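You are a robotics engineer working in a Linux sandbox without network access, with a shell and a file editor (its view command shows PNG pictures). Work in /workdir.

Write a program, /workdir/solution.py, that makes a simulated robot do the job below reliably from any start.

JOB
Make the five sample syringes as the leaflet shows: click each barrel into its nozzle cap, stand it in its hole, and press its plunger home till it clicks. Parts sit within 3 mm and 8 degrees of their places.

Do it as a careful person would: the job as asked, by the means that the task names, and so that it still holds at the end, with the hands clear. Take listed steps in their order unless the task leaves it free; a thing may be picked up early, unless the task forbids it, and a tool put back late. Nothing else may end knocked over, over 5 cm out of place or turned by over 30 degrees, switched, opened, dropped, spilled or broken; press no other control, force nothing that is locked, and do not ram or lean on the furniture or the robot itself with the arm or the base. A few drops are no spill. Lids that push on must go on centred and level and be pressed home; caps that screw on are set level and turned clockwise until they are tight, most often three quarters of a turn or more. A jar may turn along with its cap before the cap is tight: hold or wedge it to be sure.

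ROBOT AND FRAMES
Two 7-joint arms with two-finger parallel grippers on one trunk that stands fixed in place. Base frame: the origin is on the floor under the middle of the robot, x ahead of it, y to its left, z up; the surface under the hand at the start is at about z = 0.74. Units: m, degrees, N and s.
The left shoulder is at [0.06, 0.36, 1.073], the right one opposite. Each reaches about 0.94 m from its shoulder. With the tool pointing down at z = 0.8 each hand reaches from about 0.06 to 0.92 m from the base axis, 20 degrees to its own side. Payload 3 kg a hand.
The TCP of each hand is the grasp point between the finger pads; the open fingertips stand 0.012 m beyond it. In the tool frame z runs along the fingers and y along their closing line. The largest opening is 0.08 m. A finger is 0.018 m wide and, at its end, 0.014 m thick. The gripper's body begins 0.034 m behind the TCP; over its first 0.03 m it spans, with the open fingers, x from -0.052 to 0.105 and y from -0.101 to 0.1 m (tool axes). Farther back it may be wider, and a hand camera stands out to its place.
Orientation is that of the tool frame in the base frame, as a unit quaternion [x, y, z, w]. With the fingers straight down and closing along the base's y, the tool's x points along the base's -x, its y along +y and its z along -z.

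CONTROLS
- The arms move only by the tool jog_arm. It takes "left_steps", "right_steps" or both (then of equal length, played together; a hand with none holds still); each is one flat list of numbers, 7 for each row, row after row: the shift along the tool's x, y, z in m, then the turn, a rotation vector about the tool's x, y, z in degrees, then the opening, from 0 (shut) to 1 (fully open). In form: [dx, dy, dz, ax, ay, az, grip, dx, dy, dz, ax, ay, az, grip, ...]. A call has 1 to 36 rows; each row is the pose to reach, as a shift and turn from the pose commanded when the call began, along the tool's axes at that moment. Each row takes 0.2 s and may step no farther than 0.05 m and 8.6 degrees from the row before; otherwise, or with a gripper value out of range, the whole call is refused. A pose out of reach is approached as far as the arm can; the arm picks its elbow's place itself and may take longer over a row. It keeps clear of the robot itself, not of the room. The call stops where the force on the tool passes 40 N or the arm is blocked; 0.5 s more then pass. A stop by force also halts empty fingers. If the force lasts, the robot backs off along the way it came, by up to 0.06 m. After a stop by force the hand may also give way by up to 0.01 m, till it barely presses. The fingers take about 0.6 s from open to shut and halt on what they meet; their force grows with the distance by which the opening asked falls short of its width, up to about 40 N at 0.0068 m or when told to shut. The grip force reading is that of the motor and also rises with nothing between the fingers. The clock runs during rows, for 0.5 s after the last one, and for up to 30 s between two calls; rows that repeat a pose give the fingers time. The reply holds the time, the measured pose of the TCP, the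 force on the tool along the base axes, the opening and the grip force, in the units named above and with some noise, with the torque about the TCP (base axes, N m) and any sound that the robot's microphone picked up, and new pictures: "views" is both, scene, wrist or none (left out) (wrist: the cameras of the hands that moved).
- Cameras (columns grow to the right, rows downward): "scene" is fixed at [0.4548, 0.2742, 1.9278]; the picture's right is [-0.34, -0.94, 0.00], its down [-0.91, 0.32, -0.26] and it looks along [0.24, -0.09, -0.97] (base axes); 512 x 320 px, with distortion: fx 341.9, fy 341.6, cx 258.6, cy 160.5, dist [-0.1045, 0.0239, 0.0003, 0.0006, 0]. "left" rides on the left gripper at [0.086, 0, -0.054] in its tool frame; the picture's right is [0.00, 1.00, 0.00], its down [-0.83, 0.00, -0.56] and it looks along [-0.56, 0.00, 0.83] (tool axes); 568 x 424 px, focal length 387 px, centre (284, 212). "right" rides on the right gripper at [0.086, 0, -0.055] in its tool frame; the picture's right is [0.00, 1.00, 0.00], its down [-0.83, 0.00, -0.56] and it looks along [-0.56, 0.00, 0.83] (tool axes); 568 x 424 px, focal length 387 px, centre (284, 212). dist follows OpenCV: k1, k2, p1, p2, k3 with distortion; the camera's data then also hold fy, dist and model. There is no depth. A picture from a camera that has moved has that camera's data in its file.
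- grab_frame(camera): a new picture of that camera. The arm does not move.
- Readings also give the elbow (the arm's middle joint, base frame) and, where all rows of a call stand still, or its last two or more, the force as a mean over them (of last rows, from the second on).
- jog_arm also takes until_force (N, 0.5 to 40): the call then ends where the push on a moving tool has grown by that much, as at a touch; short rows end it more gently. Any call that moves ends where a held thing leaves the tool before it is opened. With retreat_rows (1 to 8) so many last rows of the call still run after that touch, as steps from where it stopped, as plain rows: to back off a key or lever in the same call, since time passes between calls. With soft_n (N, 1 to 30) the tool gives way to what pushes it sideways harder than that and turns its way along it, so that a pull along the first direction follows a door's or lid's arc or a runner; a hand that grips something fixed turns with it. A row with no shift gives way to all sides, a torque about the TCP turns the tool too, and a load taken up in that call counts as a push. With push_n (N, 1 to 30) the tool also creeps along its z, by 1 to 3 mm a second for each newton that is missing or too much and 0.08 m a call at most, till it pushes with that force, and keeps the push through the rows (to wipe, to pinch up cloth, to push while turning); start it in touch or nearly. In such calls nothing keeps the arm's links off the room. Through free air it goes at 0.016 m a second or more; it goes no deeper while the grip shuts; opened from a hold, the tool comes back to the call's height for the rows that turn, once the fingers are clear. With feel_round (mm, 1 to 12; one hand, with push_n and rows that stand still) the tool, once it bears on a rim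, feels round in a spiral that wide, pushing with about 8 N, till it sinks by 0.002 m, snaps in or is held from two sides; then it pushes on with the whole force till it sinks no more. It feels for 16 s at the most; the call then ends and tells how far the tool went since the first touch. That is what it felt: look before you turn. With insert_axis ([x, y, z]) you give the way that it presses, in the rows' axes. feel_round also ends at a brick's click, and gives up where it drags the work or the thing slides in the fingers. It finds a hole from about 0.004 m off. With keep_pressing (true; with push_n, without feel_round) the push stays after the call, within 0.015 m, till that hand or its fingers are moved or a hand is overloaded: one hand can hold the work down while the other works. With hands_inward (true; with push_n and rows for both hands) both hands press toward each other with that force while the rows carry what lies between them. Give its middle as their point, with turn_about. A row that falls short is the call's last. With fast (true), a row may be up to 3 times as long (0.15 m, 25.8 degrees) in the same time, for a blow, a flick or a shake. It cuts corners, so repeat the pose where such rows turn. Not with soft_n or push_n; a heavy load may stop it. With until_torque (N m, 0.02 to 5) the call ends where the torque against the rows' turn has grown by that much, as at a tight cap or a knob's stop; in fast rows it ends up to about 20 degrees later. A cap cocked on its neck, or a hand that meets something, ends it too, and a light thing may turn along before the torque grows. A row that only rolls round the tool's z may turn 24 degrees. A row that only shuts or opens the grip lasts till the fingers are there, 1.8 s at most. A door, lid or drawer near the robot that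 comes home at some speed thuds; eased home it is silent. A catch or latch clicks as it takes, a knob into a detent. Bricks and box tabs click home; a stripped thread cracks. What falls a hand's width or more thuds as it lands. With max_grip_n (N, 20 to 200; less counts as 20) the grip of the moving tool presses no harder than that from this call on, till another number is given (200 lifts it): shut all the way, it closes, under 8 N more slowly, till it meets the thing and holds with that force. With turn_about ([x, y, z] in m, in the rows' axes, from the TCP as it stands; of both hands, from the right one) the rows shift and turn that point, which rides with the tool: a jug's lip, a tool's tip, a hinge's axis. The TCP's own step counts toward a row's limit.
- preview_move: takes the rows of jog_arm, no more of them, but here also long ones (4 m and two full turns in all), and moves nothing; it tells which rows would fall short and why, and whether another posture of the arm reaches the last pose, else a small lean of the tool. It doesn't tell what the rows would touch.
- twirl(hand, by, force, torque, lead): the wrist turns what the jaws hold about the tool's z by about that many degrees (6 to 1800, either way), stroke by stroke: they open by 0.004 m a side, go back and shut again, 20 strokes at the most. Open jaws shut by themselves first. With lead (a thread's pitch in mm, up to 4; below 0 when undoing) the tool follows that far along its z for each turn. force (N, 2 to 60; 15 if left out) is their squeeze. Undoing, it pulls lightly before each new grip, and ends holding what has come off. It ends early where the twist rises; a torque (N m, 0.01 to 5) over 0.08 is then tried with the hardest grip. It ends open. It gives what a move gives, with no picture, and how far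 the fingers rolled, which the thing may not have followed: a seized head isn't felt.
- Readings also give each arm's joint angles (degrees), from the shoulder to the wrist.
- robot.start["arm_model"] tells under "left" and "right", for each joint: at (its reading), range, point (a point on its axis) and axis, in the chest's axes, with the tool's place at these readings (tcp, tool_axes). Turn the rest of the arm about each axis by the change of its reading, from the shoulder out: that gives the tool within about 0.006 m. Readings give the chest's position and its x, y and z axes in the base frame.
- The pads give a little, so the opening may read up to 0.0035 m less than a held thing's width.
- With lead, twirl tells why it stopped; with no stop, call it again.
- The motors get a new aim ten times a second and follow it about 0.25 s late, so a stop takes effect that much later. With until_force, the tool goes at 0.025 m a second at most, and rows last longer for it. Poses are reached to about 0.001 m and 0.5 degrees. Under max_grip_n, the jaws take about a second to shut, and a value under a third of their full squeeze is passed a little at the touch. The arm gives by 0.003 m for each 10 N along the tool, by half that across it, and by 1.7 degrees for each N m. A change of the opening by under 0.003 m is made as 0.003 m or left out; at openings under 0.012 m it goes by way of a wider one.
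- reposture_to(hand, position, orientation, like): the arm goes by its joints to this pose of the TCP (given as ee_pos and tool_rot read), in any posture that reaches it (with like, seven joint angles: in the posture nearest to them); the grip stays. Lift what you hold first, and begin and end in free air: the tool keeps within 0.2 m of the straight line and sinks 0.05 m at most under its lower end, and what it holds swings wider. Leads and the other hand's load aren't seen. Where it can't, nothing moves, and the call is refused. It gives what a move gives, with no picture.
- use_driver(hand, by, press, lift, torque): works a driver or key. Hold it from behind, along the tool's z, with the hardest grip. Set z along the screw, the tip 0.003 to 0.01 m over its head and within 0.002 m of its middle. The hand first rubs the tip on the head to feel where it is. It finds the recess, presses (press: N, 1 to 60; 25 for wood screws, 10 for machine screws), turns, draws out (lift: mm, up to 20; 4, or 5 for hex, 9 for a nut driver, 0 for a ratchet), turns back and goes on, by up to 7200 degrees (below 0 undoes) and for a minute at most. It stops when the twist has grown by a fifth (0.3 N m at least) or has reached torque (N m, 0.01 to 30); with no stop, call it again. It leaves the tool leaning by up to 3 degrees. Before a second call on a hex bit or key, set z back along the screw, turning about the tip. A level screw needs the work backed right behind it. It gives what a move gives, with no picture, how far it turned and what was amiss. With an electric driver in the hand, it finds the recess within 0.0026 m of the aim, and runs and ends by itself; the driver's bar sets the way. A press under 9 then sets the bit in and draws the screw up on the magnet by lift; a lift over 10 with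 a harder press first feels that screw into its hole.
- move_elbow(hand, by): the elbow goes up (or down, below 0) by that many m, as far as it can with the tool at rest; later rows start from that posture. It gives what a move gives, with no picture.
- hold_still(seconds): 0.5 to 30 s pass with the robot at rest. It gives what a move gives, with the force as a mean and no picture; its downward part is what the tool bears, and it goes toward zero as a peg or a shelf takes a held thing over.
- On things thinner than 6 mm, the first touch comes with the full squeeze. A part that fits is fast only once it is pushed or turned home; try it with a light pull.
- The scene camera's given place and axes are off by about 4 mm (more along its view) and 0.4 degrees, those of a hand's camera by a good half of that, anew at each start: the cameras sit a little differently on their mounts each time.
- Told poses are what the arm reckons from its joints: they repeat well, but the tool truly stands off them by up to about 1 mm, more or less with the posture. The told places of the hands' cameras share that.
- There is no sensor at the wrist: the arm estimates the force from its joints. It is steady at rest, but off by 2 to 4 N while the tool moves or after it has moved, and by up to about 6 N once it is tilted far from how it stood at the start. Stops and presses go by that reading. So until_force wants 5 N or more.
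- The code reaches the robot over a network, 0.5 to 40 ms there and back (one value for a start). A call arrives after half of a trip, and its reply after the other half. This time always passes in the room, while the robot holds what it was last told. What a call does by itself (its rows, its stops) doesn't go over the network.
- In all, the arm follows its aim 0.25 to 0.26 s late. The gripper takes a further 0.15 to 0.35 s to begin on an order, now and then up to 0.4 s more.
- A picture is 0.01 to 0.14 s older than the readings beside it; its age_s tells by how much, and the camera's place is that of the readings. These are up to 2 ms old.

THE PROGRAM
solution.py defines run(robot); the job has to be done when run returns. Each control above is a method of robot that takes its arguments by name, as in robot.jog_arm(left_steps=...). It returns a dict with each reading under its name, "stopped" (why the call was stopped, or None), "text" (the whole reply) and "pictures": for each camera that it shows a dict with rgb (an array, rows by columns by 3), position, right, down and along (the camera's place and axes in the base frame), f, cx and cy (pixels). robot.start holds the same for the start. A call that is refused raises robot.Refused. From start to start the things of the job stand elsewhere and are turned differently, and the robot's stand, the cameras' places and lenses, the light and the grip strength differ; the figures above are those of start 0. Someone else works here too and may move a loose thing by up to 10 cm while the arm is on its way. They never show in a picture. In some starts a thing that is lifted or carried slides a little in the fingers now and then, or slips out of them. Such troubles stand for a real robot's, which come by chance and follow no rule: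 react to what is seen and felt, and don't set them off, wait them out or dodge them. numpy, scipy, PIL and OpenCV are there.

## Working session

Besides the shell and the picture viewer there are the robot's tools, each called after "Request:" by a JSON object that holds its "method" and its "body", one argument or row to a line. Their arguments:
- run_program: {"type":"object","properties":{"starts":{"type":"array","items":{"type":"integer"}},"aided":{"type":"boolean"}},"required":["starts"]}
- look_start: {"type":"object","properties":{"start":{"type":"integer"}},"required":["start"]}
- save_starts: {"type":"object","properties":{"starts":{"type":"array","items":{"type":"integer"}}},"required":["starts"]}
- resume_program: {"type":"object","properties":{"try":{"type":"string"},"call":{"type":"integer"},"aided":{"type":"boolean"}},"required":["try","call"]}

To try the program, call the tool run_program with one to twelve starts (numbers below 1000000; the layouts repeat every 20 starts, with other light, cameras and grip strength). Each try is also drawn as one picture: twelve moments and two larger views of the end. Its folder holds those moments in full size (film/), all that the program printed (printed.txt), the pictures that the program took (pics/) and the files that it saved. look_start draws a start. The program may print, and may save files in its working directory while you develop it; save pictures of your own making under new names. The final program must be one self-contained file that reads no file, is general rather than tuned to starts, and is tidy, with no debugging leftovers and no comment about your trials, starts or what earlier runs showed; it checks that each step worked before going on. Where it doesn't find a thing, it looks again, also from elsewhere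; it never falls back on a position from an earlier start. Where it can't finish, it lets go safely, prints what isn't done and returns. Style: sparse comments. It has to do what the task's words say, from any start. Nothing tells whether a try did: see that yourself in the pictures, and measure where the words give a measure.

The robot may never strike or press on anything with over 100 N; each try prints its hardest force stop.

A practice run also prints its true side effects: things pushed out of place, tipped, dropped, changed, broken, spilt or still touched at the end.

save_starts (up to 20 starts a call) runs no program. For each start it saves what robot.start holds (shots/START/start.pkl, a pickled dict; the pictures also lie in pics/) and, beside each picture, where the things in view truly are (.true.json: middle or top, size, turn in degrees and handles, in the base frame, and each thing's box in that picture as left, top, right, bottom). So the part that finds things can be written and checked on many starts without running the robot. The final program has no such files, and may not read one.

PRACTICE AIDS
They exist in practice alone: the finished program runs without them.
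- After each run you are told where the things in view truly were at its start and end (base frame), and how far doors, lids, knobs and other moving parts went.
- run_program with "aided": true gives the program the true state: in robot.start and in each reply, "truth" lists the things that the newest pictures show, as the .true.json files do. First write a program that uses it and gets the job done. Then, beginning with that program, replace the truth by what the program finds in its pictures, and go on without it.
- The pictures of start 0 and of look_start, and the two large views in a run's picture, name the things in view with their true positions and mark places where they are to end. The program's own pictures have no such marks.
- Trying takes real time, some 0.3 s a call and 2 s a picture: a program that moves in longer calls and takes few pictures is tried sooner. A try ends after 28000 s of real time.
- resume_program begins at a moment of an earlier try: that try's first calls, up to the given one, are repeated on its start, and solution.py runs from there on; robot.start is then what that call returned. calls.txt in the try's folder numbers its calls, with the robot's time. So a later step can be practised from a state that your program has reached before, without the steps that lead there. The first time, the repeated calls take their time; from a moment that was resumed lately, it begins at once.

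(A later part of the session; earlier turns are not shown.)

```bash
cd /workdir && cat src/d_plan.py
```

```text
MOVE_COST = 3.0
BLOCKED_COST = 7.0


class Grip:
    """A way to hold a part: its pose in the tool frame and the width between the pads."""

    def __init__(self, T, width, cost=0.0):
        self.T, self.width, self.cost = T, width, cost
        self.pinch = width < 6 * MM


class Stance:
    """A tool pose with a grip, reached straight down from `hover`, where the arm's joints read `joints`."""

    def __init__(self, hand, grip, T, opening, lift, cost, blocked):
        self.hand, self.grip, self.T, self.opening, self.cost, self.blocked = hand, grip, T, opening, cost, blocked
        self.hover, self.joints = shifted(T, lift * UP), None


def cost_of(*stances):
    return sum(s.cost if s else np.inf for s in stances)


def cross_grip(part, angle, station=None, depth=None, cost=0.0):
    """Holds the part across its axis, whose foot end points `angle` from the fingers toward the camera.

    The axis passes `depth` beyond the TCP at `station`; by default as deep and as near the top as the table
    under a lying part and its flange or disc allow.
    """
    sine, cosine = np.sin(np.radians(angle)), np.cos(np.radians(angle))
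    if depth is None:
        rise = resting_rise(part)
        height = part.below(rise) + rise * (part.top - 0.022 if station is None else station)
        slant = np.radians(abs(angle)) + np.arcsin(rise)
        depth = max(3.5 * MM, 12 * MM - (height - 2 * MM - 9 * MM * abs(np.cos(slant))) / np.sin(slant))
    if station is None and part.kind == "cap":
        station = (12 * MM - depth) * cosine + 9 * MM * abs(sine) + 3 * MM
    elif station is None:
        station = part.top - 5 * MM - (depth + 7 * MM) * cosine - 9 * MM * abs(sine)
    down = np.array([sine, 0, cosine])
    radius = {"barrel": BODY_R, "cap": CAP_R, "plunger": 0.9 * PISTON_R}[part.kind][part.size]
    return Grip(pose(depth * UP + station * down, frame(-down)), 2 * radius, cost)


def working_grips(part):
    """The grips from which a barrel or plunger can be fitted."""
    if part.kind == "plunger" and part.T[2, 2] > 0.9:
        return [cross_grip(part, a, depth=3.5 * MM, cost=c) for a, c in ((0, .2), (20, 0), (35, 0), (50, .3), (65, .9), (-25, .9))]
    return [cross_grip(part, a, cost=c) for a, c in ((37, .2), (45, 0), (55, .2), (65, .7), (77, 1.5))]


def carrying_grips(part):
    """The grips for moving a part on the table."""
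    ends = [np.array([0, side, 0.0]) for side in (1, -1)]
    if part.kind == "cap":
        grips = [cross_grip(part, a, s, d, c + abs(a) / 150) for a in (0, 25, -25, 45, -45)
                 for s, d, c in ((0.019, 0.005, 0), (0.022, 0.008, 0.7))] if part.T[2, 2] > 0.9 else []
        slanted = [cross_grip(part, a, cost=1) for a in (45, 55, 65, -55)]
        grips += slanted + [Grip(g.T @ END_FOR_END, g.width, 2) for g in slanted]
        grips += [cross_grip(part, a, CAP_L / 2, cost=0.3) for a in (90, -90)]
        return grips + [Grip(pose(8 * MM * UP - end * part.middle[2], frame(end)), CAP_L, 0.5) for end in ends]
    grips = working_grips(part)
    if part.kind == "plunger" and part.T[2, 2] > 0.9:
        return grips
    grips += [cross_grip(part, a, s * part.top, cost=abs(s - 0.55) + abs(abs(a) - 90) / 150)
              for a in (90, -90, 120, 60) for s in (0.33, 0.55, 0.75)]
    if part.kind == "barrel":
        grips += [Grip(pose((12.4 * MM + BODY_R[part.size]) * UP - end * (part.top - 1.4 * MM), frame(end)), 3.2 * MM, 1.3) for end in ends]
    return grips


class Planner:
    """Chooses grips and poses among the things of the scene."""

    def __init__(self, scene, chains):
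        self.scene, self.chains = scene, chains
        self.failures = []

    def postures(self, hand, poses, relief, near=None):
        """The best posture for each pose, and its cost (infinite where there is none)."""
        chain = self.chains[hand]
        joints, costs = np.zeros((len(poses), 7)), np.full(len(poses), np.inf)
        within = np.flatnonzero(np.linalg.norm(poses[:, :3, 3] - 0.207 * poses[:, :3, 2] - chain.points[0], axis=1) < 0.81)
        if len(within):
            q, good = chain.postures(poses[within])
            flat = q.reshape(-1, 7)
            cost = chain.strain(flat) + (0 if near is None else np.linalg.norm(flat - near, axis=1) / 200)
            cost = np.where(good.ravel() & relief.clears_arm(*chain.balls(flat)), cost, np.inf).reshape(-1, 3)
            joints[within], costs[within] = q[np.arange(len(q)), cost.argmin(1)], cost.min(1)
        return joints, costs

    def rolls(self, hand, part, place, grip, slack, lenient):
        """The stances that hold the part at a place and keep the hand clear of things, rolled about its axis."""
        axis = place[:3, 2]
        steep = abs(axis[2]) > 0.5
        opening = 2 * max(r for _, _, r, _ in part.rods) + (13 if slack else 7) * MM if steep else grip.width + (10 if grip.pinch else 7) * MM
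        held = pose(grip.T[:3, 3], frame(grip.T[:3, 2], np.array([1e-3, 0, 1])))
        poses = np.array([pose(place[:3, 3], frame(axis, np.array([1e-3, 0, -1])) @ about(UP, a)) for a in range(0, 360, 15)])
        poses = poses @ np.linalg.inv(held)
        outward = unit(place[:2, 3] - self.chains[hand].points[0, :2])
        poses = poses[(abs(poses[:, 2, 1]) < 0.27) & (poses[:, 2, 2] < -0.15) & (poses[:, :2, 2] @ outward > -0.6)]
        if not len(poses):
            return []
        relief = self.scene.relief(part)
        points = apply_all(poses, hand_skin(round(opening / MM)))
        rises = relief.rises(points)
        lifts = np.maximum(rises[:, -1], max(relief.rises(apply(place, part.skin(0.01)))[-1], 0.04)) + 2 * MM
        blocked = (rises[:, 0] > slack) & lenient
        if blocked.any():
            rises[blocked] = self.scene.relief(*self.scene.loose, part).rises(points[blocked])
        early = np.clip(rises[:, 3], 0, slack)
        costs = (MARGIN_COST[(rises <= early[:, None]).sum(1)] + BLOCKED_COST * blocked + 2 * abs(poses[:, 2, 1])
                 + 0.3 * (1 + poses[:, 2, 2]) + 20 * early)
        return [Stance(hand, grip, shifted(T, e * UP), opening, lift - e, cost, b)
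                for T, e, lift, cost, b in zip(poses, early, lifts, costs, blocked) if cost < np.inf]

    def best(self, hand, groups, relief):
        """The cheapest reachable stance of each group, or None."""
        chain, stances = self.chains[hand], [s for group in groups for s in group]
        if stances:
            low, costs = self.postures(hand, np.array([s.T for s in stances]), relief)
            high, keep = low.copy(), np.flatnonzero(costs < np.inf)
            if len(keep):
                high[keep], good = chain.solve([stances[k].hover for k in keep], low[keep], rounds=14)
                change = abs(high[keep] - low[keep]).max(1)
                costs[keep] = np.where(good & (change < 50), np.maximum(costs[keep], chain.strain(high[keep])) + change / 80, np.inf)
            for stance, joints, cost in zip(stances, high, costs):
                stance.joints = joints
                stance.cost += cost + 2.5 * sum(alike(stance.T, T) for T in self.failures)
        return [min((s for s in group if s.cost < np.inf), key=cost_of, default=None) for group in groups]

    def stances(self, hand, part, pairs, slack=0.0, lenient=False):
        """The best stance for each (place, grip). It may end `slack` higher; `lenient` admits loose parts in the way."""
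        groups = [self.rolls(hand, part, place, grip, slack, lenient) for place, grip in pairs]
        return self.best(hand, groups, self.scene.relief(part))

    def picks(self, part, lenient=True):
        grips = carrying_grips(part)
        found = [s for hand in HANDS for s in self.stances(hand, part, [(part.T, g) for g in grips], lenient=lenient) if s]
        return sorted(found, key=lambda s: s.cost + s.grip.cost)

    def free_places(self, part, upright, hands, shun=()):
        """(pose, cost) for open spots on the table within reach of the hands, away from the points to shun."""
        low, high = self.scene.rack.T[:2, 3] + TABLE_SPAN
        spots = np.array([[x, y, TABLE_Z + 0.01] for x in spaced(low[0] + 0.03, 0.88, 0.015) for y in spaced(low[1] + 0.06, high[1] - 0.06, 0.015)])
        others = self.scene.others(part) + self.scene.unexplored
        room = np.min([o.distance(spots) for o in others], 0)
        reach = np.max([np.linalg.norm(spots[:, :2] - self.chains[h].points[0, :2], axis=1) for h in hands], 0)
        costs = 2 * np.exp(-room / 0.03) + 3 * np.exp((low[0] - spots[:, 0]) / 0.03) + 12 * np.maximum(reach - 0.7, 0)
        costs += sum(4 * np.exp(-(np.linalg.norm(spots[:, :2] - p[:2], axis=1) / 0.2) ** 2) for p in shun)
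        costs += 0.7 * np.linalg.norm(spots - self.scene.whereabouts(part), axis=1)
        costs[room < 0.022] = np.inf
        places, skin = [], part.skin(0.008)
        for _ in range(12):
            k = costs.argmin()
            for T in [pose([*spots[k, :2], TABLE_Z])] if upright else [lying(part, spots[k], a) for a in range(0, 360, 30)]:
                points = apply(T, skin)
                if min(o.distance(points).min() for o in others) > 0.008 and points[:, 0].min() > low[0] + 0.015 and costs[k] < np.inf:
                    places.append((T, costs[k]))
            costs[np.linalg.norm(spots - spots[k], axis=1) < 0.05] = np.inf
        return places

    def relocation(self, part, picks, upright, user=None, later=None, shun=()):
        """The cheapest (cost, pick, place) that moves the part to a free spot; `later` prices the places."""
        best = (np.inf, None, None)
        for hand in HANDS:
            own = [s for s in picks if s.hand == hand and (not upright or s.grip.T[2, 2] < -0.2)][:8]
            places = self.free_places(part, upright, {hand, user or hand}, shun) if own else []
            if later and places:
                places = [(T, cost + more) for (T, cost), more in zip(places, later([T for T, _ in places])) if more < np.inf]
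            pairs = list(itertools.product(sorted(places, key=lambda p: p[1])[:5 if upright else 24], own))
            for ((T, cost), pick), put in zip(pairs, self.stances(hand, part, [(T, s.grip) for (T, _), s in pairs])):
                total = MOVE_COST + cost + pick.grip.cost + cost_of(pick, put)
                if total < best[0]:
                    best = (total, pick, T)
        return best

    def click_stances(self, hand, barrel, cap, pairs, lenient=False):
        places = [pose(T[:3, 3] + CAPPED * UP) for T, _ in pairs]
        others, skin = self.scene.others(barrel, cap), barrel.skin(0.005)
        roomy = [T[2, 2] > 0.99 and min(o.distance(apply(P, skin)).min() for o in others) > 3 * MM for (T, _), P in zip(pairs, places)]
        found = iter(self.stances(hand, barrel, [(P, g) for P, (_, g), ok in zip(places, pairs, roomy) if ok], lenient=lenient))
        return [next(found) if ok else None for ok in roomy]

    def next_move(self, part):
        """The first move toward fitting a part: (cost, thing, pick, place), with no place if it can be fitted now."""
        cap = self.scene.cap_for(part)
        goal, slack = self.scene.goal(part)
        grips, options = working_grips(part), []
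        for hand in HANDS:
            ends = self.stances(hand, part, [(goal, g) for g in grips], slack, True)
            usable = [g for g, end in zip(grips, ends) if end]
            picks = self.stances(hand, part, [(part.T, g) for g in usable], lenient=True)
            clicks = self.click_stances(hand, part, cap, [(cap.T, g) for g in usable], True) if cap else picks
            for end, pick, click in zip(filter(None, ends), picks, clicks):
                needs = [(cap, click), (part, pick)] if cap else [(part, pick)]
                options.append((end.cost + end.grip.cost + sum(min(cost_of(s), MOVE_COST + 1) for _, s in needs), end, needs))
        best, picks = (np.inf, None, None, None), functools.cache(self.picks)
        for bound, end, needs in sorted(options, key=lambda o: o[0]):
            if bound > best[0] - 0.5:
                break
            total, moves, stances = end.cost + end.grip.cost, [], [(part, end)]
            for thing, direct in needs:
                cost, pick, place = cost_of(direct), direct, None
                if cost > MOVE_COST + 1:
                    cost, pick, place = min((cost, pick, place), self.preparation(thing, picks(thing), part, end), key=lambda m: m[0])
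                total += cost
                stances.append((part if place is None else thing, pick))
                if place is not None:
                    moves.append((thing, pick, place))
            if total < best[0]:
                blocked = [(t, s) for t, s in stances if s.blocked]
                free = [m for m in moves if not m[1].blocked]
                move = free[0] if free else self.clearing(*blocked[0], [s.T[:3, 3] for _, s in stances]) if blocked else (part, needs[-1][1], None)
                if move:
                    best = (total, *move)
        return best

    def preparation(self, thing, picks, part, end):
        """A relocation after which the hand and grip of `end` can take the part, or click it into the cap."""
        def later(places):
            pairs = [(T, end.grip) for T in places]
            found = self.stances(end.hand, part, pairs) if thing is part else self.click_stances(end.hand, part, thing, pairs)
            return [cost_of(s) for s in found]

        upright = thing.kind == "cap" or (thing.kind == "plunger" and thing.T[2, 2] > 0.9)
        cost, pick, place = self.relocation(thing, picks, upright, end.hand, later)
        if cost > 3 * MOVE_COST:
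            stays_up = thing.kind != "barrel" and thing.T[2, 2] > 0.9
            detour = self.relocation(thing, picks, stays_up, end.hand, shun=[thing.place] * (thing.kind != "cap"))
            if detour[0] + 2 * MOVE_COST < cost:
                return detour[0] + 2 * MOVE_COST, detour[1], detour[2]
        return cost, pick, place

    def clearing(self, held, stance, shun):
        """A move that takes a loose part out of the way of a stance, or None."""
        hand = make_hand(stance.opening).at(stance.T)

        def gap(thing):
            skin = apply(thing.T, thing.skin(0.005))
            return min(hand.distance(skin - drop * UP).min() for drop in spaced(0, 0.12, 0.01))

        for thing in sorted((t for t in self.scene.loose if t is not held and gap(t) < 6 * MM), key=gap):
            upright = thing.kind != "barrel" and thing.T[2, 2] > 0.9
            _, pick, place = self.relocation(thing, self.picks(thing, False), upright, shun=shun + [self.scene.rack.place])
            if pick:
                return thing, pick, place
        return None

    def press_stances(self, plunger):
        """Each hand's stance that sets the shut fingertips on the middle of a plunger's disc when it is home."""
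        top = apply(self.scene.goal(plunger)[0], PLUNGER_L[plunger.size] * UP)
        relief, poses = self.scene.relief(plunger), []
        for tilt, azimuth in itertools.product((0, 20, 35, 50, 65, -20, -40), range(0, 360, 15)):
            R = about(UP, azimuth) @ about([0, 1, 0], -tilt) @ DOWN
            poses.append(pose(top - R @ [9 * MM * np.sign(tilt), 0, 12 * MM], R))
        rises = relief.rises(apply_all(np.array(poses), hand_skin(0)))
        costs = MARGIN_COST[(rises <= 0).sum(1)]
        found = [self.best(hand, [[Stance(hand, None, T, 0, max(r[-1], 0.03 + plunger.T[2, 3] + PLUNGER_L[plunger.size] - top[2]) + 4 * MM, cost + 1 + T[2, 2], False)
                                   for T, r, cost in zip(poses, rises, costs) if cost < np.inf]], relief)[0] for hand in HANDS]
        return [s for s in found if s]


def alike(A, B):
    return np.linalg.norm(A[:3, 3] - B[:3, 3]) < 0.015 and abs(A[:3, :3] - B[:3, :3]).max() < 0.12


class Scene:
    """What is known of the things on the table; a thing that has not been found has no pose."""

    def __init__(self, tools):
        self.tools = tools
        self.rack = make_rack()
        self.barrels, self.caps, self.plungers = ([make(i) for i in range(5)] for make in (make_barrel, make_cap, make_plunger))
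        self.things = [self.rack, *make_holders(), make_leaflet(), *self.plungers, *self.barrels, *self.caps]
        self.unexplored = [Thing("unexplored", boxes=[box((480, -900, 0), (1100, 900, 170)), box((930, -900, 0), (1100, 900, 270))]).at(pose(TABLE_Z * UP))]
        self.pressed = set()
        self.reliefs = {}

    def others(self, *left_out):
        return [t for t in self.things if t.T is not None and not t.hand and t not in left_out]

    @property
    def known(self):
        return [t for t in self.things if t.T is not None]

    @property
    def missing(self):
        return [t for t in self.things if t.T is None]

    @property
    def held(self):
        return next((t for t in self.things if t.hand), None)

    def lose(self, thing):
        """Forgets a thing's pose, and keeps the arms off the places where it may be."""
        skin = apply(thing.world(self.tools), thing.skin(0.02))
        height = 0.06 if thing.hand else skin[:, 2].max() - TABLE_Z
        zone = box([*(skin.min(0)[:2] - 0.1) / MM, 0], [*(skin.max(0)[:2] + 0.1) / MM, height / MM])
        self.unexplored.append(Thing("unexplored", boxes=[zone]).at(pose(TABLE_Z * UP)))
        self.pressed.discard(thing)
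        thing.T = thing.hand = None

    def whereabouts(self, thing):
        return apply(thing.world(self.tools), thing.middle)

    @property
    def loose(self):
        return [t for t in self.others() if t.rods and not self.fitted(t)]

    def cap_for(self, part):
        return self.caps[part.size] if part.kind == "barrel" and self.caps[part.size] in self.things else None

    def goal(self, part):
        """Where a barrel or plunger belongs, and how far above that it may be let go."""
        seat = apply(self.rack.T, [0, (2 - part.size) * PITCH, SEATED])
        return (pose(seat), 5 * MM) if part.kind == "barrel" else (pose(seat + PRESSED * UP), 40 * MM)

    def leeway(self, part):
        return 4 * MM if part.kind == "barrel" else BARREL_L[part.size] - PRESSED - 15 * MM

    def fitted(self, part):
        """Tells if a capped barrel stands in its hole, or a plunger in its barrel."""
        if part.kind == "cap" or part.T is None or part.hand or self.cap_for(part):
            return False
        off = part.T[:3, 3] - self.goal(part)[0][:3, 3]
        return np.hypot(*off[:2]) < 4 * MM and -4 * MM < off[2] < self.leeway(part) and part.T[2, 2] > 0.995

    def relief(self, *left_out):
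        things = self.others(*left_out) + self.unexplored
        key = b"".join(t.T.tobytes() for t in things)
        sides = (-0.62, 0.62) if self.rack.T is None else self.rack.T[1, 3] + TABLE_SPAN[:, 1] + [-0.13, 0.2]
        self.reliefs[key] = self.reliefs.pop(key, None) or Relief(things, sides)
        if len(self.reliefs) > 4:
            del self.reliefs[next(iter(self.reliefs))]
        return self.reliefs[key]
```

```bash
cd /workdir && cat src/e_motion.py
```

```text
PARKS = np.array([[0.42, 0.42, 1.1], [0.34, 0.54, 1.12], [0.2, 0.6, 1.1]])
WIDE = 0.08


class Setback(Exception):
    """A step did not work out; the job goes on from what is then seen."""


def other_hand(hand):
    return HANDS[hand == "left"]


class Arms:
    """Moves the arms clear of the scene and of each other, and keeps their latest readings."""

    def __init__(self, robot):
        self.robot, start = robot, robot.start
        chest = pose(start["chest position"], np.transpose(start["chest axes"]))
        self.chains = {hand: Chain(start["arm_model"][hand], chest) for hand in HANDS}
        self.cameras = {hand: Camera(hand, start["pictures"][hand]) for hand in HANDS}
        self.tools, self.aims, self.widths, self.joints = {}, {}, {}, {}
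        self.openings = dict.fromkeys(HANDS, WIDE)
        self.refused = []
        self.scene = Scene(self.tools)
        self.planner = Planner(self.scene, self.chains)
        self.read(start)
        self.aims.update(self.tools)

    def read(self, reply, moved=None, aim=None):
        for hand in HANDS:
            self.tools[hand] = pose(reply[f"{hand}_ee_pos"], Rotation.from_quat(reply[f"{hand}_tool_rot"]).as_matrix())
            self.widths[hand], self.joints[hand] = reply[f"{hand}_width"], np.array(reply[f"{hand}_joint angles"])
        if moved:
            # The joints stick a little, so a full correction overshoots: the next move makes up for part of the miss.
            shift, twist = difference(aim, self.tools[moved])
            trust = 1 if reply["stopped"] or np.linalg.norm(shift) > 0.02 else 0.35
            self.aims[moved] = aim @ pose(trust * shift, turn(np.radians(trust * twist)))
        part = self.scene.held
        if part and self.widths[part.hand] < 0.7 * MM:
            self.scene.lose(part)
            raise Setback(f"the {part} slipped out of the fingers")
        return reply

    def jog(self, hand, T, step=0.025, hold=0, **options):
        """Moves in a straight line; with until_force, the reply's "stopped" tells of a touch."""
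        shift, twist = difference(self.aims[hand], T)
        count = int(np.clip(np.ceil(max(np.linalg.norm(shift) / step, np.linalg.norm(twist) / 6)), 1, 36 - hold))
        rows = [[*(part * shift), *(part * twist), self.openings[hand] / WIDE] for part in np.minimum(np.arange(1, count + hold + 1) / count, 1)]
        reply = self.read(self.robot.jog_arm(**{f"{hand}_steps": np.ravel(rows).tolist()}, **options), hand, T)
        if reply["stopped"] and "until_force" not in options:
            self.wait()
            raise Setback(reply["stopped"])
        return reply

    def nudge(self, hand, shift, **options):
        return self.jog(hand, shifted(self.aims[hand], shift), **options)

    def level(self, hand, rise):
        """The pose straight over or under the hand's aim, that far above where the hand is."""
        return shifted(self.aims[hand], (self.tools[hand][2, 3] + rise - self.aims[hand][2, 3]) * UP)

    def wait(self):
        return self.read(self.robot.hold_still(seconds=0.5))

    def open_to(self, hand, opening):
        if opening != self.openings[hand]:
            self.openings[hand] = min(opening, WIDE)
            self.nudge(hand, 0, hold=2)

    def widest(self, T, opening, part, margin=2):
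        """The widest opening from `opening` up at which a hand keeps one of MARGINS from all but the part."""
        relief = self.scene.relief(part)
        for width in range(2 * int(opening / MM / 2) + 2, 81, 2):
            skin = hand_skin(width)
            if relief.rises(apply(T, skin[skin[:, 2] > -0.033]))[margin] > 1 * MM:
                break
            opening = width * MM
        return opening

    def picture(self, hand):
        self.wait()
        picture = self.robot.grab_frame(camera=hand)["pictures"][hand]
        return View(self.cameras[hand], picture, self.tools, self.widths[hand], self.shape(other_hand(hand)))

    def shape(self, hand):
        """A hand and its forearm as things."""
        elbow, wrist = self.chains[hand].forward(self.joints[hand])[1][0, 3:5]
        forearm = Thing("forearm", rods=[(-0.07, np.linalg.norm(elbow - wrist), 0.09, ROBOT)])
        return [make_hand(self.widths[hand]).at(self.tools[hand]), forearm.at(pose(wrist, frame(elbow - wrist)))]

    def skin(self, hand):
        """Points on a hand and on what it holds, in the tool frame."""
        points, part = hand_skin(round(self.widths[hand] / MM), 2), self.scene.held
        return np.vstack([points, apply(part.T, part.skin(0.012))]) if part and part.hand == hand else points

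    def gaps(self, hand, postures, others_posture=None):
        """The distance from the other arm in each posture."""
        other = other_hand(hand)
        centres, radii = self.chains[hand].balls(postures)
        there, sizes = self.chains[other].balls(self.joints[other] if others_posture is None else others_posture)
        return (np.linalg.norm(centres[:, :, None] - there, axis=-1) - radii[:, None] - sizes).min((1, 2))

    def lower(self, hand, T, force=8, tolerance=1.5 * MM):
        """Goes down to a pose in stages, ready to stop at a touch; returns the height that is left."""
        touches = 0
        for _ in range(14):
            left = self.tools[hand][2, 3] - T[2, 3]
            stage = max(left - 0.04, 0.008 if left > 0.014 else 0)
            if self.jog(hand, shifted(T, stage * UP), step=0.005 if stage else 0.002, until_force=force)["stopped"]:
                self.wait()
                touches += 1
                if touches == 2 or self.tools[hand][2, 3] - T[2, 3] < tolerance:
                    break
            elif not stage:
                break
        return self.tools[hand][2, 3] - T[2, 3]

    def rise(self, hand):
        """Lifts the hand straight up till it is clear of everything."""
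        rises = self.scene.relief().headroom(apply(self.tools[hand], self.skin(hand)))
        if rises[-2] > -4 * MM and rises[-1] < 1:
            top = self.level(hand, rises[-1])
            if rises[-1] > 0.03:
                self.nudge(hand, 0.015 * UP, step=0.005)
            self.jog(hand, top, step=0.012)

    def stretch_cost(self, hand, start, end):
        """The cost of going straight from one posture to another; infinite if that is not safe."""
        chain, relief = self.chains[hand], self.scene.relief()
        postures = np.linspace(start, end, 2 + int(abs(end - start) @ [1.5, 1.5, 1, 1.2, .6, .6, .3] / 2))
        poses = chain.forward(postures)[0]
        path, points = poses[:, :3, 3], apply_all(poses, self.skin(hand))
        safe = (not any(abs(np.array([start, end]) - pair).max() < 3 for pair in self.refused)
                and np.linalg.norm(path - np.linspace(path[0], path[-1], len(path)), axis=1).max() < 0.17
                and path[:, 2].min() > path[[0, -1], 2].min() - 0.04
                and relief.headroom(points)[:, -2].max() <= 0
                and relief.clears_arm(*chain.balls(postures))[1:].all()
                and self.gaps(hand, postures).min() >= min(0.01, self.gaps(hand, start)[0] - 2 * MM))
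        if not safe:
            return np.inf
        # Loose things may have been moved since they were seen, so low stretches near them cost extra.
        wary = np.full(len(path), TABLE_Z + 0.05)
        for thing in self.scene.loose:
            near = np.linalg.norm(path[:, :2] - thing.place[:2], axis=1) < 0.2
            wary[near] = np.maximum(wary[near], 2 * thing.place[2] - TABLE_Z + 0.015)
        sideways = np.linalg.norm(np.diff(points[:, ::10, :2], axis=0), axis=2).mean(1)
        cost = 40 + np.linalg.norm(end - start) + 2500 * sideways @ (points[..., 2].min(1) < wary)[1:]
        part = self.scene.held
        if part and part.hand == hand:
            carried = apply_all(poses, part.place[None])[:, 0]
            overhang = max(self.scene.rack.T[0, 3] + TABLE_SPAN[0, 0] + 0.08 - carried[:, 0].min(), 0)
            cost += 3000 * overhang + 300 * (carried[:, 2].max() - TABLE_Z)
        return cost

    def route(self, hand, T, joints):
        """The (pose, posture) stops of a safe way to a pose, or None."""
        chain, here = self.chains[hand], self.joints[hand]
        between = [here + part * (joints - here) for part in (0.33, 0.67)]
        ends = [(self.tools[hand], here), (T, joints)]
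        ends += [(pose(self.tools[hand][:3, 3] * (1 - part) + T[:3, 3] * part, swing(M[:3, 2], -UP) @ M[:3, :3]), q)
                 for part, q, M in zip((0.33, 0.67), between, chain.forward(between)[0])]
        vias = [(shifted(E, up * UP + back * unit((chain.points[0] - E[:3, 3]) * [1, 1, 0])), q) for E, q in ends
                for up, back in ((.04, 0), (.09, 0), (.16, 0), (.05, .07), (.14, .1), (.25, .05), (.28, .16))]
        postures, good = chain.solve([V for V, _ in vias], [q for _, q in vias])
        stops = ends[:2] + [(V, q) for (V, _), q, ok in zip(vias, postures, good) if ok]
        postures = np.array([q for _, q in stops])
        costs, checked = 40 + np.linalg.norm(postures[:, None] - postures, axis=2), set()
        while True:
            total, previous = dijkstra(costs, indices=1, return_predecessors=True)
            if total[0] == np.inf:
                return None
            way = [0]
            while way[-1] != 1:
                way.append(previous[way[-1]])
            unchecked = [pair for pair in zip(way, way[1:]) if pair not in checked]
            if not unchecked:
                return [stops[k] for k in way[1:]]
            for a, b in unchecked:
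                costs[b, a] = self.stretch_cost(hand, postures[a], postures[b])
                checked.add((a, b))

    def travel(self, hand, T, joints):
        for _ in range(6):
            if abs(self.tools[hand] - T).max() < 0.01 and abs(self.joints[hand] - joints).max() < 10:
                return
            self.rise(hand)
            route = self.route(hand, T, joints)
            if route is None:
                break
            if all(self.reposture(hand, *stop) for stop in route):
                return
        raise Setback(f"the {hand} arm has no clear way")

    def reposture(self, hand, T, joints):
        try:
            reply = self.robot.reposture_to(hand=hand, position=T[:3, 3].tolist(), like=joints.tolist(),
                                            orientation=Rotation.from_matrix(T[:3, :3]).as_quat().tolist())
        except self.robot.Refused:
            self.refused.append((self.joints[hand], joints))
            return False
        if self.read(reply, hand, T)["stopped"]:
            self.wait()
            raise Setback(reply["stopped"])
        return True

    def park(self, hand, others_posture=None):
        """Takes an arm back to its own side, clear of the posture that the other is about to take."""
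        poses = np.array([pose(p * [1, 1 if hand == "left" else -1, 1], DOWN) for p in PARKS])
        postures, costs = self.planner.postures(hand, poses, self.scene.relief())
        crowding = np.maximum(0.12 - self.gaps(hand, postures, others_posture), 0)
        k = np.argmin(np.where(costs < np.inf, crowding, np.inf))
        if np.linalg.norm(self.tools[hand][:3, 3] - poses[k, :3, 3]) > 0.02:
            self.travel(hand, poses[k], postures[k])

    def hover(self, stance):
        self.park(other_hand(stance.hand), stance.joints)
        self.travel(stance.hand, stance.hover, stance.joints)

    def viewpoints(self, hand, points, distances, azimuths, elevations, subjects=()):
        """(cost, pose, posture) for the ways to look at points, best first; the first of each range is preferred."""
        target, scene = np.mean(points, 0), self.scene
        choices = list(itertools.product(distances, azimuths, elevations))
        poses = np.array([aimed(target, *choice) for choice in choices])
        costs = abs(np.array(choices) - choices[0]) @ [6, 0.02 * (len(azimuths) < 8), 0.02]
        costs[scene.relief().rises(apply_all(poses, hand_skin(80, 2)))[:, -1] > 0] = np.inf
        costs[(poses[:, 0, 3] < 0.3) | (poses[:, 2, 3] < TABLE_Z + 0.07)] = np.inf
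        clear = np.flatnonzero(costs < np.inf)
        postures, strain = self.planner.postures(hand, poses[clear], scene.relief(), self.joints[hand])
        screens = [t for t in scene.known if t not in subjects] + self.shape(other_hand(hand))
        found = []
        for k, posture, cost, gap in zip(clear, postures, strain, self.gaps(hand, postures) if len(clear) else ()):
            if cost < np.inf and gap > 0.02:
                seen = unhidden(np.array(points), (poses[k] @ CAMERA)[:3, 3], screens, self.tools).mean() if subjects else 1
                if seen > 0.4:
                    found.append((costs[k] + 0.6 * cost + 6 * (1 - seen), poses[k], posture))
        return sorted(found, key=lambda v: v[0])

    def look(self, hand, viewpoints):
        """A view from the first viewpoint that the arm gets to, as a list that may be empty."""
        for _, T, posture in viewpoints[:4]:
            held = self.scene.held
            try:
                self.travel(hand, T, posture)
            except Setback:
                if held is not self.scene.held:
                    raise
                continue
            self.open_to(hand, WIDE)
            return [self.picture(hand)]
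        return []
```

```bash
cd /workdir && cat src/f_job.py
```

```text
# A row of a sweep over the table: its x from the rack's, and the azimuth and elevation of its views.
OVERHEAD = ((-0.12, 0, 80), (0.06, 205, 88))
OBLIQUE = ((-0.07, 0, 52), (-0.04, 70, 60), (-0.04, -70, 60))
ALL_ROUND = range(0, 360, 20)
SLIDES = (0, 4, -4, 9, -9, 15, -15)
IN_HAND = np.array([3 * MM, 0.4 * MM, 3 * MM, 0.006, 0.06, 0.006])
MAX_STEPS = 110
MAX_SETBACKS = 9


def freedom(thing):
    """The spread of the shift and turn by which a resting thing's pose may be off."""
    if thing.boxes:
        return [2 * MM, 2 * MM, 0, 0, 0, 0.005]
    if thing.T[2, 2] == 1:
        return [2 * MM, 2 * MM, 0, 0, 0, 0]
    if abs(thing.T[2, 2] - resting_rise(thing)) < 1e-3:
        return [2 * MM, 2 * MM, 0, 0, 0, 0.05]
    return [1 * MM] * 3 + [0.015] * 3


class Job(Arms):
    def __init__(self, robot):
        super().__init__(robot)
        self.grip = self.destination = self.current = None
        self.setbacks = np.zeros(5)
        self.fumbles = 0
        self.inserted = set()

    # Finding things

    def sweep(self, rows, columns):
        rack = self.scene.rack.T
        middle = np.array([0.75, 0]) if rack is None else rack[:2, 3]
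        views = []
        for hand in HANDS:
            own = [y for y in columns if (y > middle[1] / 2) == (hand == "left")]
            if own:
                self.park(other_hand(hand))
            for k, (ahead, azimuth, elevation) in enumerate(rows):
                for y in own[::-1] if k % 2 else own:
                    views += self.look(hand, self.viewpoints(hand, [[middle[0] + ahead, y, TABLE_Z]], (0.4, 0.45, 0.5),
                                                             azimuth + np.array([0, 20, -25, 45]), elevation + np.array([0, 12])))
        return views

    def survey(self):
        """Finds the rack, looks over the table around it and calibrates the cameras on what is fixed in shape."""
        scene, inner, views = self.scene, spaced(-0.24, 0.24, 0.17), []
        for rows in (OVERHEAD, OBLIQUE):
            if scene.rack.T is None:
                views += self.sweep(rows, inner)
                scene.rack.T = find_fixture(scene.rack, views, [])
        if scene.rack.T is None:
            raise Setback("the rack was not found")
        right, left = scene.rack.T[1, 3] + TABLE_SPAN[:, 1] + [0.09, -0.09]
        views += self.sweep(OVERHEAD, [*spaced(right, inner[0], 0.17)[:-1], *spaced(inner[-1], left, 0.17)[1:]])
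        self.locate([t for t in scene.missing if t.boxes], views)
        for _ in range(2):
            fit({t: [3 * MM, 3 * MM, 0, 0, 0, 0.02] for t in scene.known if t.holes}, views, scene.known, (6, 3, 2),
                mounts=[2 * MM] * 3 + [0.005] * 3, drift=0.3 * MM)
        self.locate(scene.missing, views)
        self.search([(OBLIQUE, spaced(right, left, 0.23))], views)

    def locate(self, things, views):
        scene = self.scene
        for thing in things:
            if thing.boxes:
                thing.T = find_fixture(thing, views, scene.others())
            else:
                seats = [shifted(scene.goal(thing)[0], rise * MM * UP) for rise in (0, 16)] if thing in self.inserted else []
                thing.T = find_part(thing, views, scene.others(), seats)

    def search(self, sweeps, views=()):
        """Sweeps till nothing is missing; gives up on what is still not found after the last sweep."""
        scene, views = self.scene, list(views)
        for rows, columns in sweeps:
            if scene.missing:
                fresh = self.sweep(rows, columns)
                views += fresh
                self.drop_absent(fresh)
                self.locate(scene.missing, views)
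        for thing in scene.missing:
            print(f"The {thing} was not found.")
            scene.things.remove(thing)
            if thing.rods:
                self.setbacks[thing.size] = MAX_SETBACKS
        scene.unexplored = []

    def find_missing(self):
        right, left = self.scene.rack.T[1, 3] + TABLE_SPAN[:, 1] + [0.09, -0.09]
        near = sorted({np.clip(0.08 * round(zone.place[1] / 0.08) + side, right, left) for zone in self.scene.unexplored for side in (-0.08, 0.08)})
        self.search([(OVERHEAD, near), (OBLIQUE, near), (OVERHEAD, spaced(right, left, 0.17)), (OBLIQUE, spaced(right, left, 0.23))])

    def drop_absent(self, views, also=()):
        """Forgets the poses of the movable things that the views do not show where they were; returns those things."""
        scene, gone = self.scene, []
        for thing in scene.others(scene.rack):
            if thing.rods and ((scene.fitted(thing) and thing not in also) or likeness(thing, views, scene.known) > 0.3):
                continue
            trial, others = thing.at(thing.T), [t for t in scene.known if t is not thing]
            met = fit({trial: freedom(thing)}, views, others, (5, 2), drift=0.5 * MM)[trial]
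            if share(*met, 4 if thing.rods else 15, 1) < (0.5 if thing.rods else 0.25):
                gone.append(thing)
        for thing in gone:
            scene.lose(thing)
        return gone

    def review(self, views, focus):
        """Corrects the poses of the things around a point, and makes sure that nothing in view has moved."""
        scene = self.scene
        near = [t for t in scene.others() if t.distance(focus) < 0.08 and t.kind != "leaflet"]
        fit({t: freedom(t) for t in near}, views, scene.known, (7, 4, 2))
        gone = self.drop_absent(views)
        if gone:
            raise Setback(f"the {gone[0]} is not where it was")

    def inspect(self, thing, hand):
        self.park(other_hand(hand))
        points = apply(thing.T, UP * np.linspace(thing.foot, thing.top, 7)[:, None])
        elevations = (60, 75, 45) if thing.T[2, 2] > 0.9 else (85, 72, 58)
        views = self.look(hand, self.viewpoints(hand, points, (0.25, 0.31, 0.38), ALL_ROUND, elevations, [thing]))
        self.review(views, thing.place)
        return views

    def fit_hold(self, part, views, tilts, slides):
        """Fits the held part's pose from several swings and slides in the fingers; tells if one of them matched."""
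        others, results = self.scene.others(), []
        for tilt, slide in itertools.product(tilts, slides):
            trial = part.at(pose(4 * MM * UP, about([0, 1, 0], tilt)) @ shifted(part.T, -4 * MM * UP) @ pose(slide * MM * UP))
            trial.hand = part.hand
            if not results or likeness(trial, views, others, 400) > 0.25:
                met = fit({trial: IN_HAND}, views, others, (10, 5, 2), drift=[1 * MM * (v.hand != part.hand) for v in views])[trial]
                results.append((share(*met, 10) * likeness(trial, views, others, 100) + 0.05 * (not results), trial.T))
        quality, T = max(results, key=lambda r: r[0])
        self.note('hold', part, T, quality)
        if quality > 0.4:
            part.T = T
        return quality > 0.4

    def check_hold(self, part):
        """Finds how the part sits in the fingers; tells if it has slid or swung there."""
        hand, watcher, before = part.hand, other_hand(part.hand), part.T
        views = [self.picture(hand)]
        if not self.fit_hold(part, views, [0], SLIDES):
            grasp, side = self.tools[hand][:3, 3], self.tools[hand][:3, 1]
            options = self.viewpoints(watcher, grasp - UP * np.linspace(0.01, 0.06, 6)[:, None], (0.3, 0.38, 0.46, 0.55), ALL_ROUND, (25, 12, 40), [part])
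            views += self.look(watcher, sorted(options, key=lambda o: o[0] - 4 * abs((o[1] @ CAMERA)[:3, 2] @ side)))
            if not self.fit_hold(part, views, sorted(range(-112, 113, 7), key=abs), (0, -7, 7)):
                self.fumbles += 1
                if self.fumbles < 3:
                    raise Setback(f"the {part} is not seen in the fingers")
        return np.linalg.norm(part.T[:3, 3] - before[:3, 3]) > 0.012

    # Handling parts

    def take(self, part, pick):
        hand, grip, cap = pick.hand, pick.grip, self.scene.cap_for(part)
        if cap and self.destination is None:
            self.inspect(cap, hand)
        views = self.inspect(part, hand)
        for final in (False, True):
            pick = self.planner.stances(hand, part, [(part.T, grip)])[0]
            if not pick:
                raise Setback(f"there is no room to grip the {part}")
            self.attempt = pick.T
            self.hover(pick)
            if not final:
                self.review(views + [self.picture(hand)], part.place)
        self.open_to(hand, min(self.widest(pick.T, pick.opening, part, 3), pick.opening + 0.012))
        left = self.lower(hand, shifted(pick.T, -1.5 * MM * UP * grip.pinch), 5 if grip.pinch else 8, 3 * MM)
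        if left < 3 * MM:
            self.open_to(hand, 0)
        if not max(grip.width - 5 * MM, 1 * MM) < self.widths[hand] < grip.width + 3 * MM:
            self.release(part, pick, part.T)
            raise Setback(f"the fingers did not close on the {part}")
        part.T, part.hand, self.grip, self.fumbles = grip.T, hand, grip, 0
        self.rise(hand)

    def held_grip(self, part):
        return Grip(part.T, self.grip.width)

    def release(self, part, stance, T):
        """Opens as wide as there is room, so that no flange or disc stays hooked on a finger, and lifts the hand."""
        hand = stance.hand
        part.T, part.hand = T, None
        self.open_to(hand, min(self.widest(self.tools[hand], stance.opening, part), stance.opening + 0.016 * (not stance.grip.pinch)))
        self.rise(hand)
        self.open_to(hand, self.widest(self.tools[hand], self.openings[hand], None, 3))

    def put_down(self, part):
        """Sets the held part at its destination or, failing that, on any free spot."""
        hand, place = part.hand, self.destination
        if not self.grip.pinch:
            self.check_hold(part)
        grip = self.held_grip(part)
        put = None if place is None else self.planner.stances(hand, part, [(place, grip)])[0]
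        if not put:
            now = [Stance(hand, grip, self.tools[hand], 0, 0, 0, False)]
            options = [self.planner.relocation(part, now, upright) for upright in ({False, part.kind != "barrel"})]
            place = min(options, key=lambda o: o[0] - 3 * (o[2] is not None and o[2][2, 2] == 1))[2]
            if place is None:
                raise Setback(f"there is no room to put the {part} down")
            put = self.planner.stances(hand, part, [(place, grip)])[0]
        self.attempt = put.T
        self.hover(put)
        if not self.grip.pinch and self.check_hold(part):
            raise Setback(f"the {part} has shifted in the fingers")
        if self.lower(hand, shifted(put.T, -0.5 * MM * UP), 6, 4 * MM) > 6 * MM:
            raise Setback(f"the {part} met something on its way down")
        self.release(part, put, place)
        self.inspect(part, hand)

    def watch(self, part, target, mouth, own):
        """Views by the free hand that, with the holding hand's own, show the part's foot over the mouth from two sides."""
        def side(eye):
            return unit(np.cross(UP, eye - mouth))[:2] / np.linalg.norm(eye - mouth)

        def blur(*eyes):
            sides = np.array([side(eye) for eye in eyes])
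            return 4 / np.sqrt(np.linalg.eigvalsh(sides.T @ sides)[0] + 0.05)

        watcher = other_hand(part.hand)
        points = mouth + UP * np.linspace(-0.02 * (target.kind != "rack") + 0.002, 0.035, 8)[:, None]
        options = self.viewpoints(watcher, points, (0.2, 0.25, 0.31, 0.38, 0.46), range(0, 360, 15), (22, 12, 34, 46), [part, target])[:150]
        eyes = [(T @ CAMERA)[:3, 3] for _, T, _ in options]
        choices = [(options[a][0] + options[b][0] + 1 + blur(eyes[a], eyes[b]), a, b) for a, b in itertools.combinations(range(len(options)), 2) if a < 25]
        if own.shows(own.project(mouth - 0.008 * UP), 10):
            choices += [(2 * options[a][0] + blur(eyes[a], own.eye), a) for a in range(len(options))]
        views = []
        for k in min(choices, default=[0])[1:]:
            views += self.look(watcher, sorted(options, key=lambda o: 0.02 * o[0] + np.linalg.norm(o[1] - options[k][1])))
        return views

    def upright(self, part, origin):
        """The tool pose nearest the present one that holds the part upright with its origin at that point."""
        R = swing(part.world(self.tools)[:3, 2], UP) @ self.tools[part.hand][:3, :3]
        return pose(origin - R @ part.T[:3, 3], R)

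    def line_up(self, part, stance, target, mouth):
        """Brings the held part's foot upright just over the mouth, a point in the target's frame."""
        def over(gap):
            return self.upright(part, apply(target.T, mouth) + (gap - part.foot) * UP)

        hand, scene = part.hand, self.scene
        self.attempt = stance.T
        self.hover(stance)
        if self.check_hold(part):
            raise Setback(f"the {part} has shifted in the fingers")
        loose = {"cap": [2 * MM, 2 * MM, 1 * MM, 0, 0, 0], "rack": [1 * MM] * 3 + [0, 0, 0.003], "barrel": [1 * MM] * 3 + [0.012, 0.012, 0]}
        for _ in range(3):
            if self.lower(hand, over(0.01)) > 4 * MM:
                raise Setback(f"the {part} met something above the {target}")
            own = self.picture(hand)
            views = [own] + self.watch(part, target, apply(target.T, mouth), own)
            before = over(0)
            if not self.fit_hold(part, views, [0], SLIDES):
                raise Setback(f"the {part} is not seen over the {target}")
            met = fit({part: IN_HAND, target: loose[target.kind]}, views, scene.known, (7, 4, 2, 2), drift=[1 * MM * (v.hand != hand) for v in views])
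            self.note('line', part, target, met, views, before, over(0))
            if target in self.drop_absent(views, [target]):
                raise Setback(f"the {target} is not where it was")
            if np.linalg.norm((over(0) - before)[:3, 3]) < 4 * MM:
                break
        for tolerance in (0.45, 0.5, 0.6, 0.7, 0.8):
            self.jog(hand, over(5.5 * MM), step=0.004)
            self.jog(hand, over(1.8 * MM), step=0.002, hold=1)
            if np.linalg.norm(part.world(self.tools)[:2, 3] - apply(target.T, mouth)[:2]) < tolerance * MM:
                break
        self.note('aligned', part, target, mouth)

    def push(self, hand, depth, force):
        """Pushes straight down till that force is met, by about `depth` at most; tells if something clicked."""
        start = self.tools[hand][2, 3]
        lead = depth + force * 0.9 * MM
        reply = self.nudge(hand, -lead * UP, step=0.0015, until_force=force)
        heard = [reply.get("heard"), self.wait().get("heard")]
        self.note('push', reply, start, force)
        return any(word in str(sound) for sound in heard for word in ("snap", "click"))

    def click(self, barrel, cap):
        hand, scene = barrel.hand, self.scene
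        stance = None if cap.T is None else self.planner.click_stances(hand, barrel, cap, [(cap.T, self.held_grip(barrel))])[0]
        if not stance:
            return self.put_down(barrel)
        self.line_up(barrel, stance, cap, CAP_L * UP)
        if self.lower(hand, self.level(hand, cap.T[2, 3] + CAP_L - 3.5 * MM - barrel.world(self.tools)[2, 3]), 6) > 2.2 * MM:
            raise Setback(f"the nozzle of the {barrel} met the rim of its cap")
        clicked = self.push(hand, 0.01, 22) or self.push(hand, 0.005, 32)
        self.rise(hand)
        capped = barrel.at(barrel.world(self.tools))
        capped.rods = [(z0 - CAPPED, z1 - CAPPED, r, s) for z0, z1, r, s in cap.rods]
        watcher = other_hand(hand)
        views = self.look(watcher, self.viewpoints(watcher, [capped.place], (0.25, 0.32, 0.4, 0.5), ALL_ROUND, (25, 40), [barrel]))
        if share(*presence(capped, views, scene.others(cap))[:, 0], 20, clicked) < 0.45:
            raise Setback(f"the {cap} did not stay on the nozzle")
        barrel.rods = capped.rods + barrel.rods
        scene.things.remove(cap)
        self.fumbles = 0

    def insert(self, part):
        """Stands a capped barrel in the rack, or slides a plunger into its barrel."""
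        hand, scene = part.hand, self.scene
        goal, slack = scene.goal(part)
        stance = self.planner.stances(hand, part, [(goal, self.held_grip(part))], slack)[0]
        target = scene.rack if part.kind == "barrel" else scene.barrels[part.size]
        if not stance or (part.kind == "plunger" and not scene.fitted(target)):
            return self.put_down(part)
        early = (stance.T @ part.T)[2, 3] - goal[2, 3]
        self.line_up(part, stance, target, [0, (2 - part.size) * PITCH, RACK_H] if part.kind == "barrel" else BARREL_L[part.size] * UP)
        goal = scene.goal(part)[0]
        left = self.lower(hand, self.level(hand, goal[2, 3] + early - part.world(self.tools)[2, 3]), 11, 3 * MM)
        self.note('inserted', part, left, early)
        if left > 3 * MM and left + early > scene.leeway(part):
            raise Setback(f"the {part} did not go into the {target}")
        self.inserted.add(part)
        self.release(part, stance, goal if part.kind == "barrel" else shifted(goal, max(left + early, 0) * UP))
        if part.kind == "barrel":
            self.check_standing([part], other_hand(hand))

    def press(self, plunger):
        stances = self.planner.press_stances(plunger)
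        if not stances:
            raise Setback(f"there is no room to press the {plunger}")
        stance = min(stances, key=lambda s: s.cost + np.linalg.norm(self.tools[s.hand][:3, 3] - s.T[:3, 3]) * 3)
        hand, self.attempt = stance.hand, stance.T
        self.hover(stance)
        self.open_to(hand, 0)
        if self.widths[hand] > 2 * MM:
            self.open_to(hand, WIDE)
            raise Setback("the fingers are not empty")
        if self.lower(hand, shifted(stance.T, 3 * MM * UP), 11) > 3 * MM:
            raise Setback(f"the {plunger} does not slide down")
        clicked = self.push(hand, 0.004, 22) or self.push(hand, 0.002, 32)
        home = abs(self.tools[hand][2, 3] - stance.T[2, 3]) < 2.5 * MM
        self.note('pressed', plunger, clicked, self.tools[hand][2, 3] - stance.T[2, 3])
        plunger.T = self.scene.goal(plunger)[0]
        self.rise(hand)
        if not (clicked or home):
            self.scene.lose(plunger)
            raise Setback(f"the {plunger} did not click home")
        self.scene.pressed.add(plunger)

    def check_standing(self, parts, hand):
        """Makes sure by sight that the parts stand in the rack at their right heights."""
        scene = self.scene
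        points = [apply(p.T, (p.top - drop) * UP) for p in parts for drop in (0, 0.01, 0.02)]
        views = self.look(hand, self.viewpoints(hand, points, 0.2 + 0.015 * len(parts) + np.array([0.03, 0.1, 0.18]), ALL_ROUND, (25, 38), parts))
        met = fit({p: [1 * MM, 1 * MM, 2 * MM, 0, 0, 0] for p in parts}, views, scene.known, (6, 3, 2), drift=0.5 * MM)
        self.note('standing', parts, met)
        if self.drop_absent(views, parts) or not all(scene.fitted(p) for p in parts):
            raise Setback("something is not where it should be")

    # The order of the work

    def start_on(self, parts):
        """Takes up one of the parts or something that has to be moved for it, those nearest the rack first."""
        def urgency(part):
            return part is not self.current, min(self.scene.rack.distance(t.place) for t in (part, self.scene.cap_for(part) or part))

        best = (np.inf,)
        for part in sorted(parts, key=urgency):
            move = self.planner.next_move(part)
            if move[0] < best[0]:
                best, self.current = move, part
            if best[0] < 3 * MOVE_COST:
                break
        if best[0] == np.inf:
            self.current = parts[0]
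            self.inspect(parts[0], "left" if parts[0].place[1] > 0 else "right")
            self.setbacks[parts[0].size] += 3
            raise Setback(f"there is no way to take the {parts[0]}")
        _, thing, pick, self.destination = best
        self.note('plan', best)
        self.take(thing, pick)

    def step(self):
        """Does the next thing that is due; returns True when there is none."""
        scene, held = self.scene, self.scene.held
        barrels, plungers = ([p for p in parts if self.setbacks[p.size] < MAX_SETBACKS] for parts in (scene.barrels, scene.plungers))
        if held and (self.destination is not None or self.fumbles >= 3):
            self.put_down(held)
        elif held:
            self.click(held, scene.cap_for(held)) if scene.cap_for(held) else self.insert(held)
        elif scene.missing:
            self.find_missing()
        elif not all(map(scene.fitted, barrels)):
            self.start_on([b for b in barrels if not scene.fitted(b)])
        elif any(scene.fitted(p) and p not in scene.pressed for p in plungers):
            self.current = next(p for p in plungers if scene.fitted(p) and p not in scene.pressed)
            self.press(self.current)
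        elif not all(map(scene.fitted, plungers)):
            self.start_on([p for p in plungers if not scene.fitted(p)])
        else:
            if barrels:
                self.park("right")
                self.check_standing(barrels + plungers, "left")
            return True
        return False

    def work(self):
        self.survey()
        for _ in range(MAX_STEPS):
            self.attempt = None
            try:
                if self.step():
                    return
            except (Setback, self.robot.Refused) as setback:
                print(f"Trying again: {setback}.")
                self.fumbles += 1
                if self.current:
                    self.setbacks[self.current.size] += 1
                if self.attempt is not None:
                    self.planner.failures.append(self.attempt)

    def finish(self):
        scene = self.scene
        for hand in HANDS:
            try:
                if scene.held and scene.held.hand == hand:
                    self.lower(hand, shifted(self.tools[hand], (TABLE_Z - self.tools[hand][2, 3]) * UP), 6)
                    scene.held.T, scene.held.hand = scene.held.world(self.tools), None
                    self.open_to(hand, self.widths[hand] + 0.02)
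                self.park(hand)
            except (Setback, self.robot.Refused) as setback:
                print(f"The {hand} arm stays where it is: {setback}.")
        unfinished = [SIZES[b.size] for b, p in zip(scene.barrels, scene.plungers) if not (scene.fitted(b) and scene.fitted(p) and p in scene.pressed)]
        print(f"Not done: the {', '.join(unfinished)} syringe." if unfinished else "All five syringes are made.")

    def note(self, *args):
        pass


def run(robot):
    job = Job(robot)
    try:
        job.work()
    except (Setback, robot.Refused) as setback:
        print(f"Giving up: {setback}.")
    job.finish()
```

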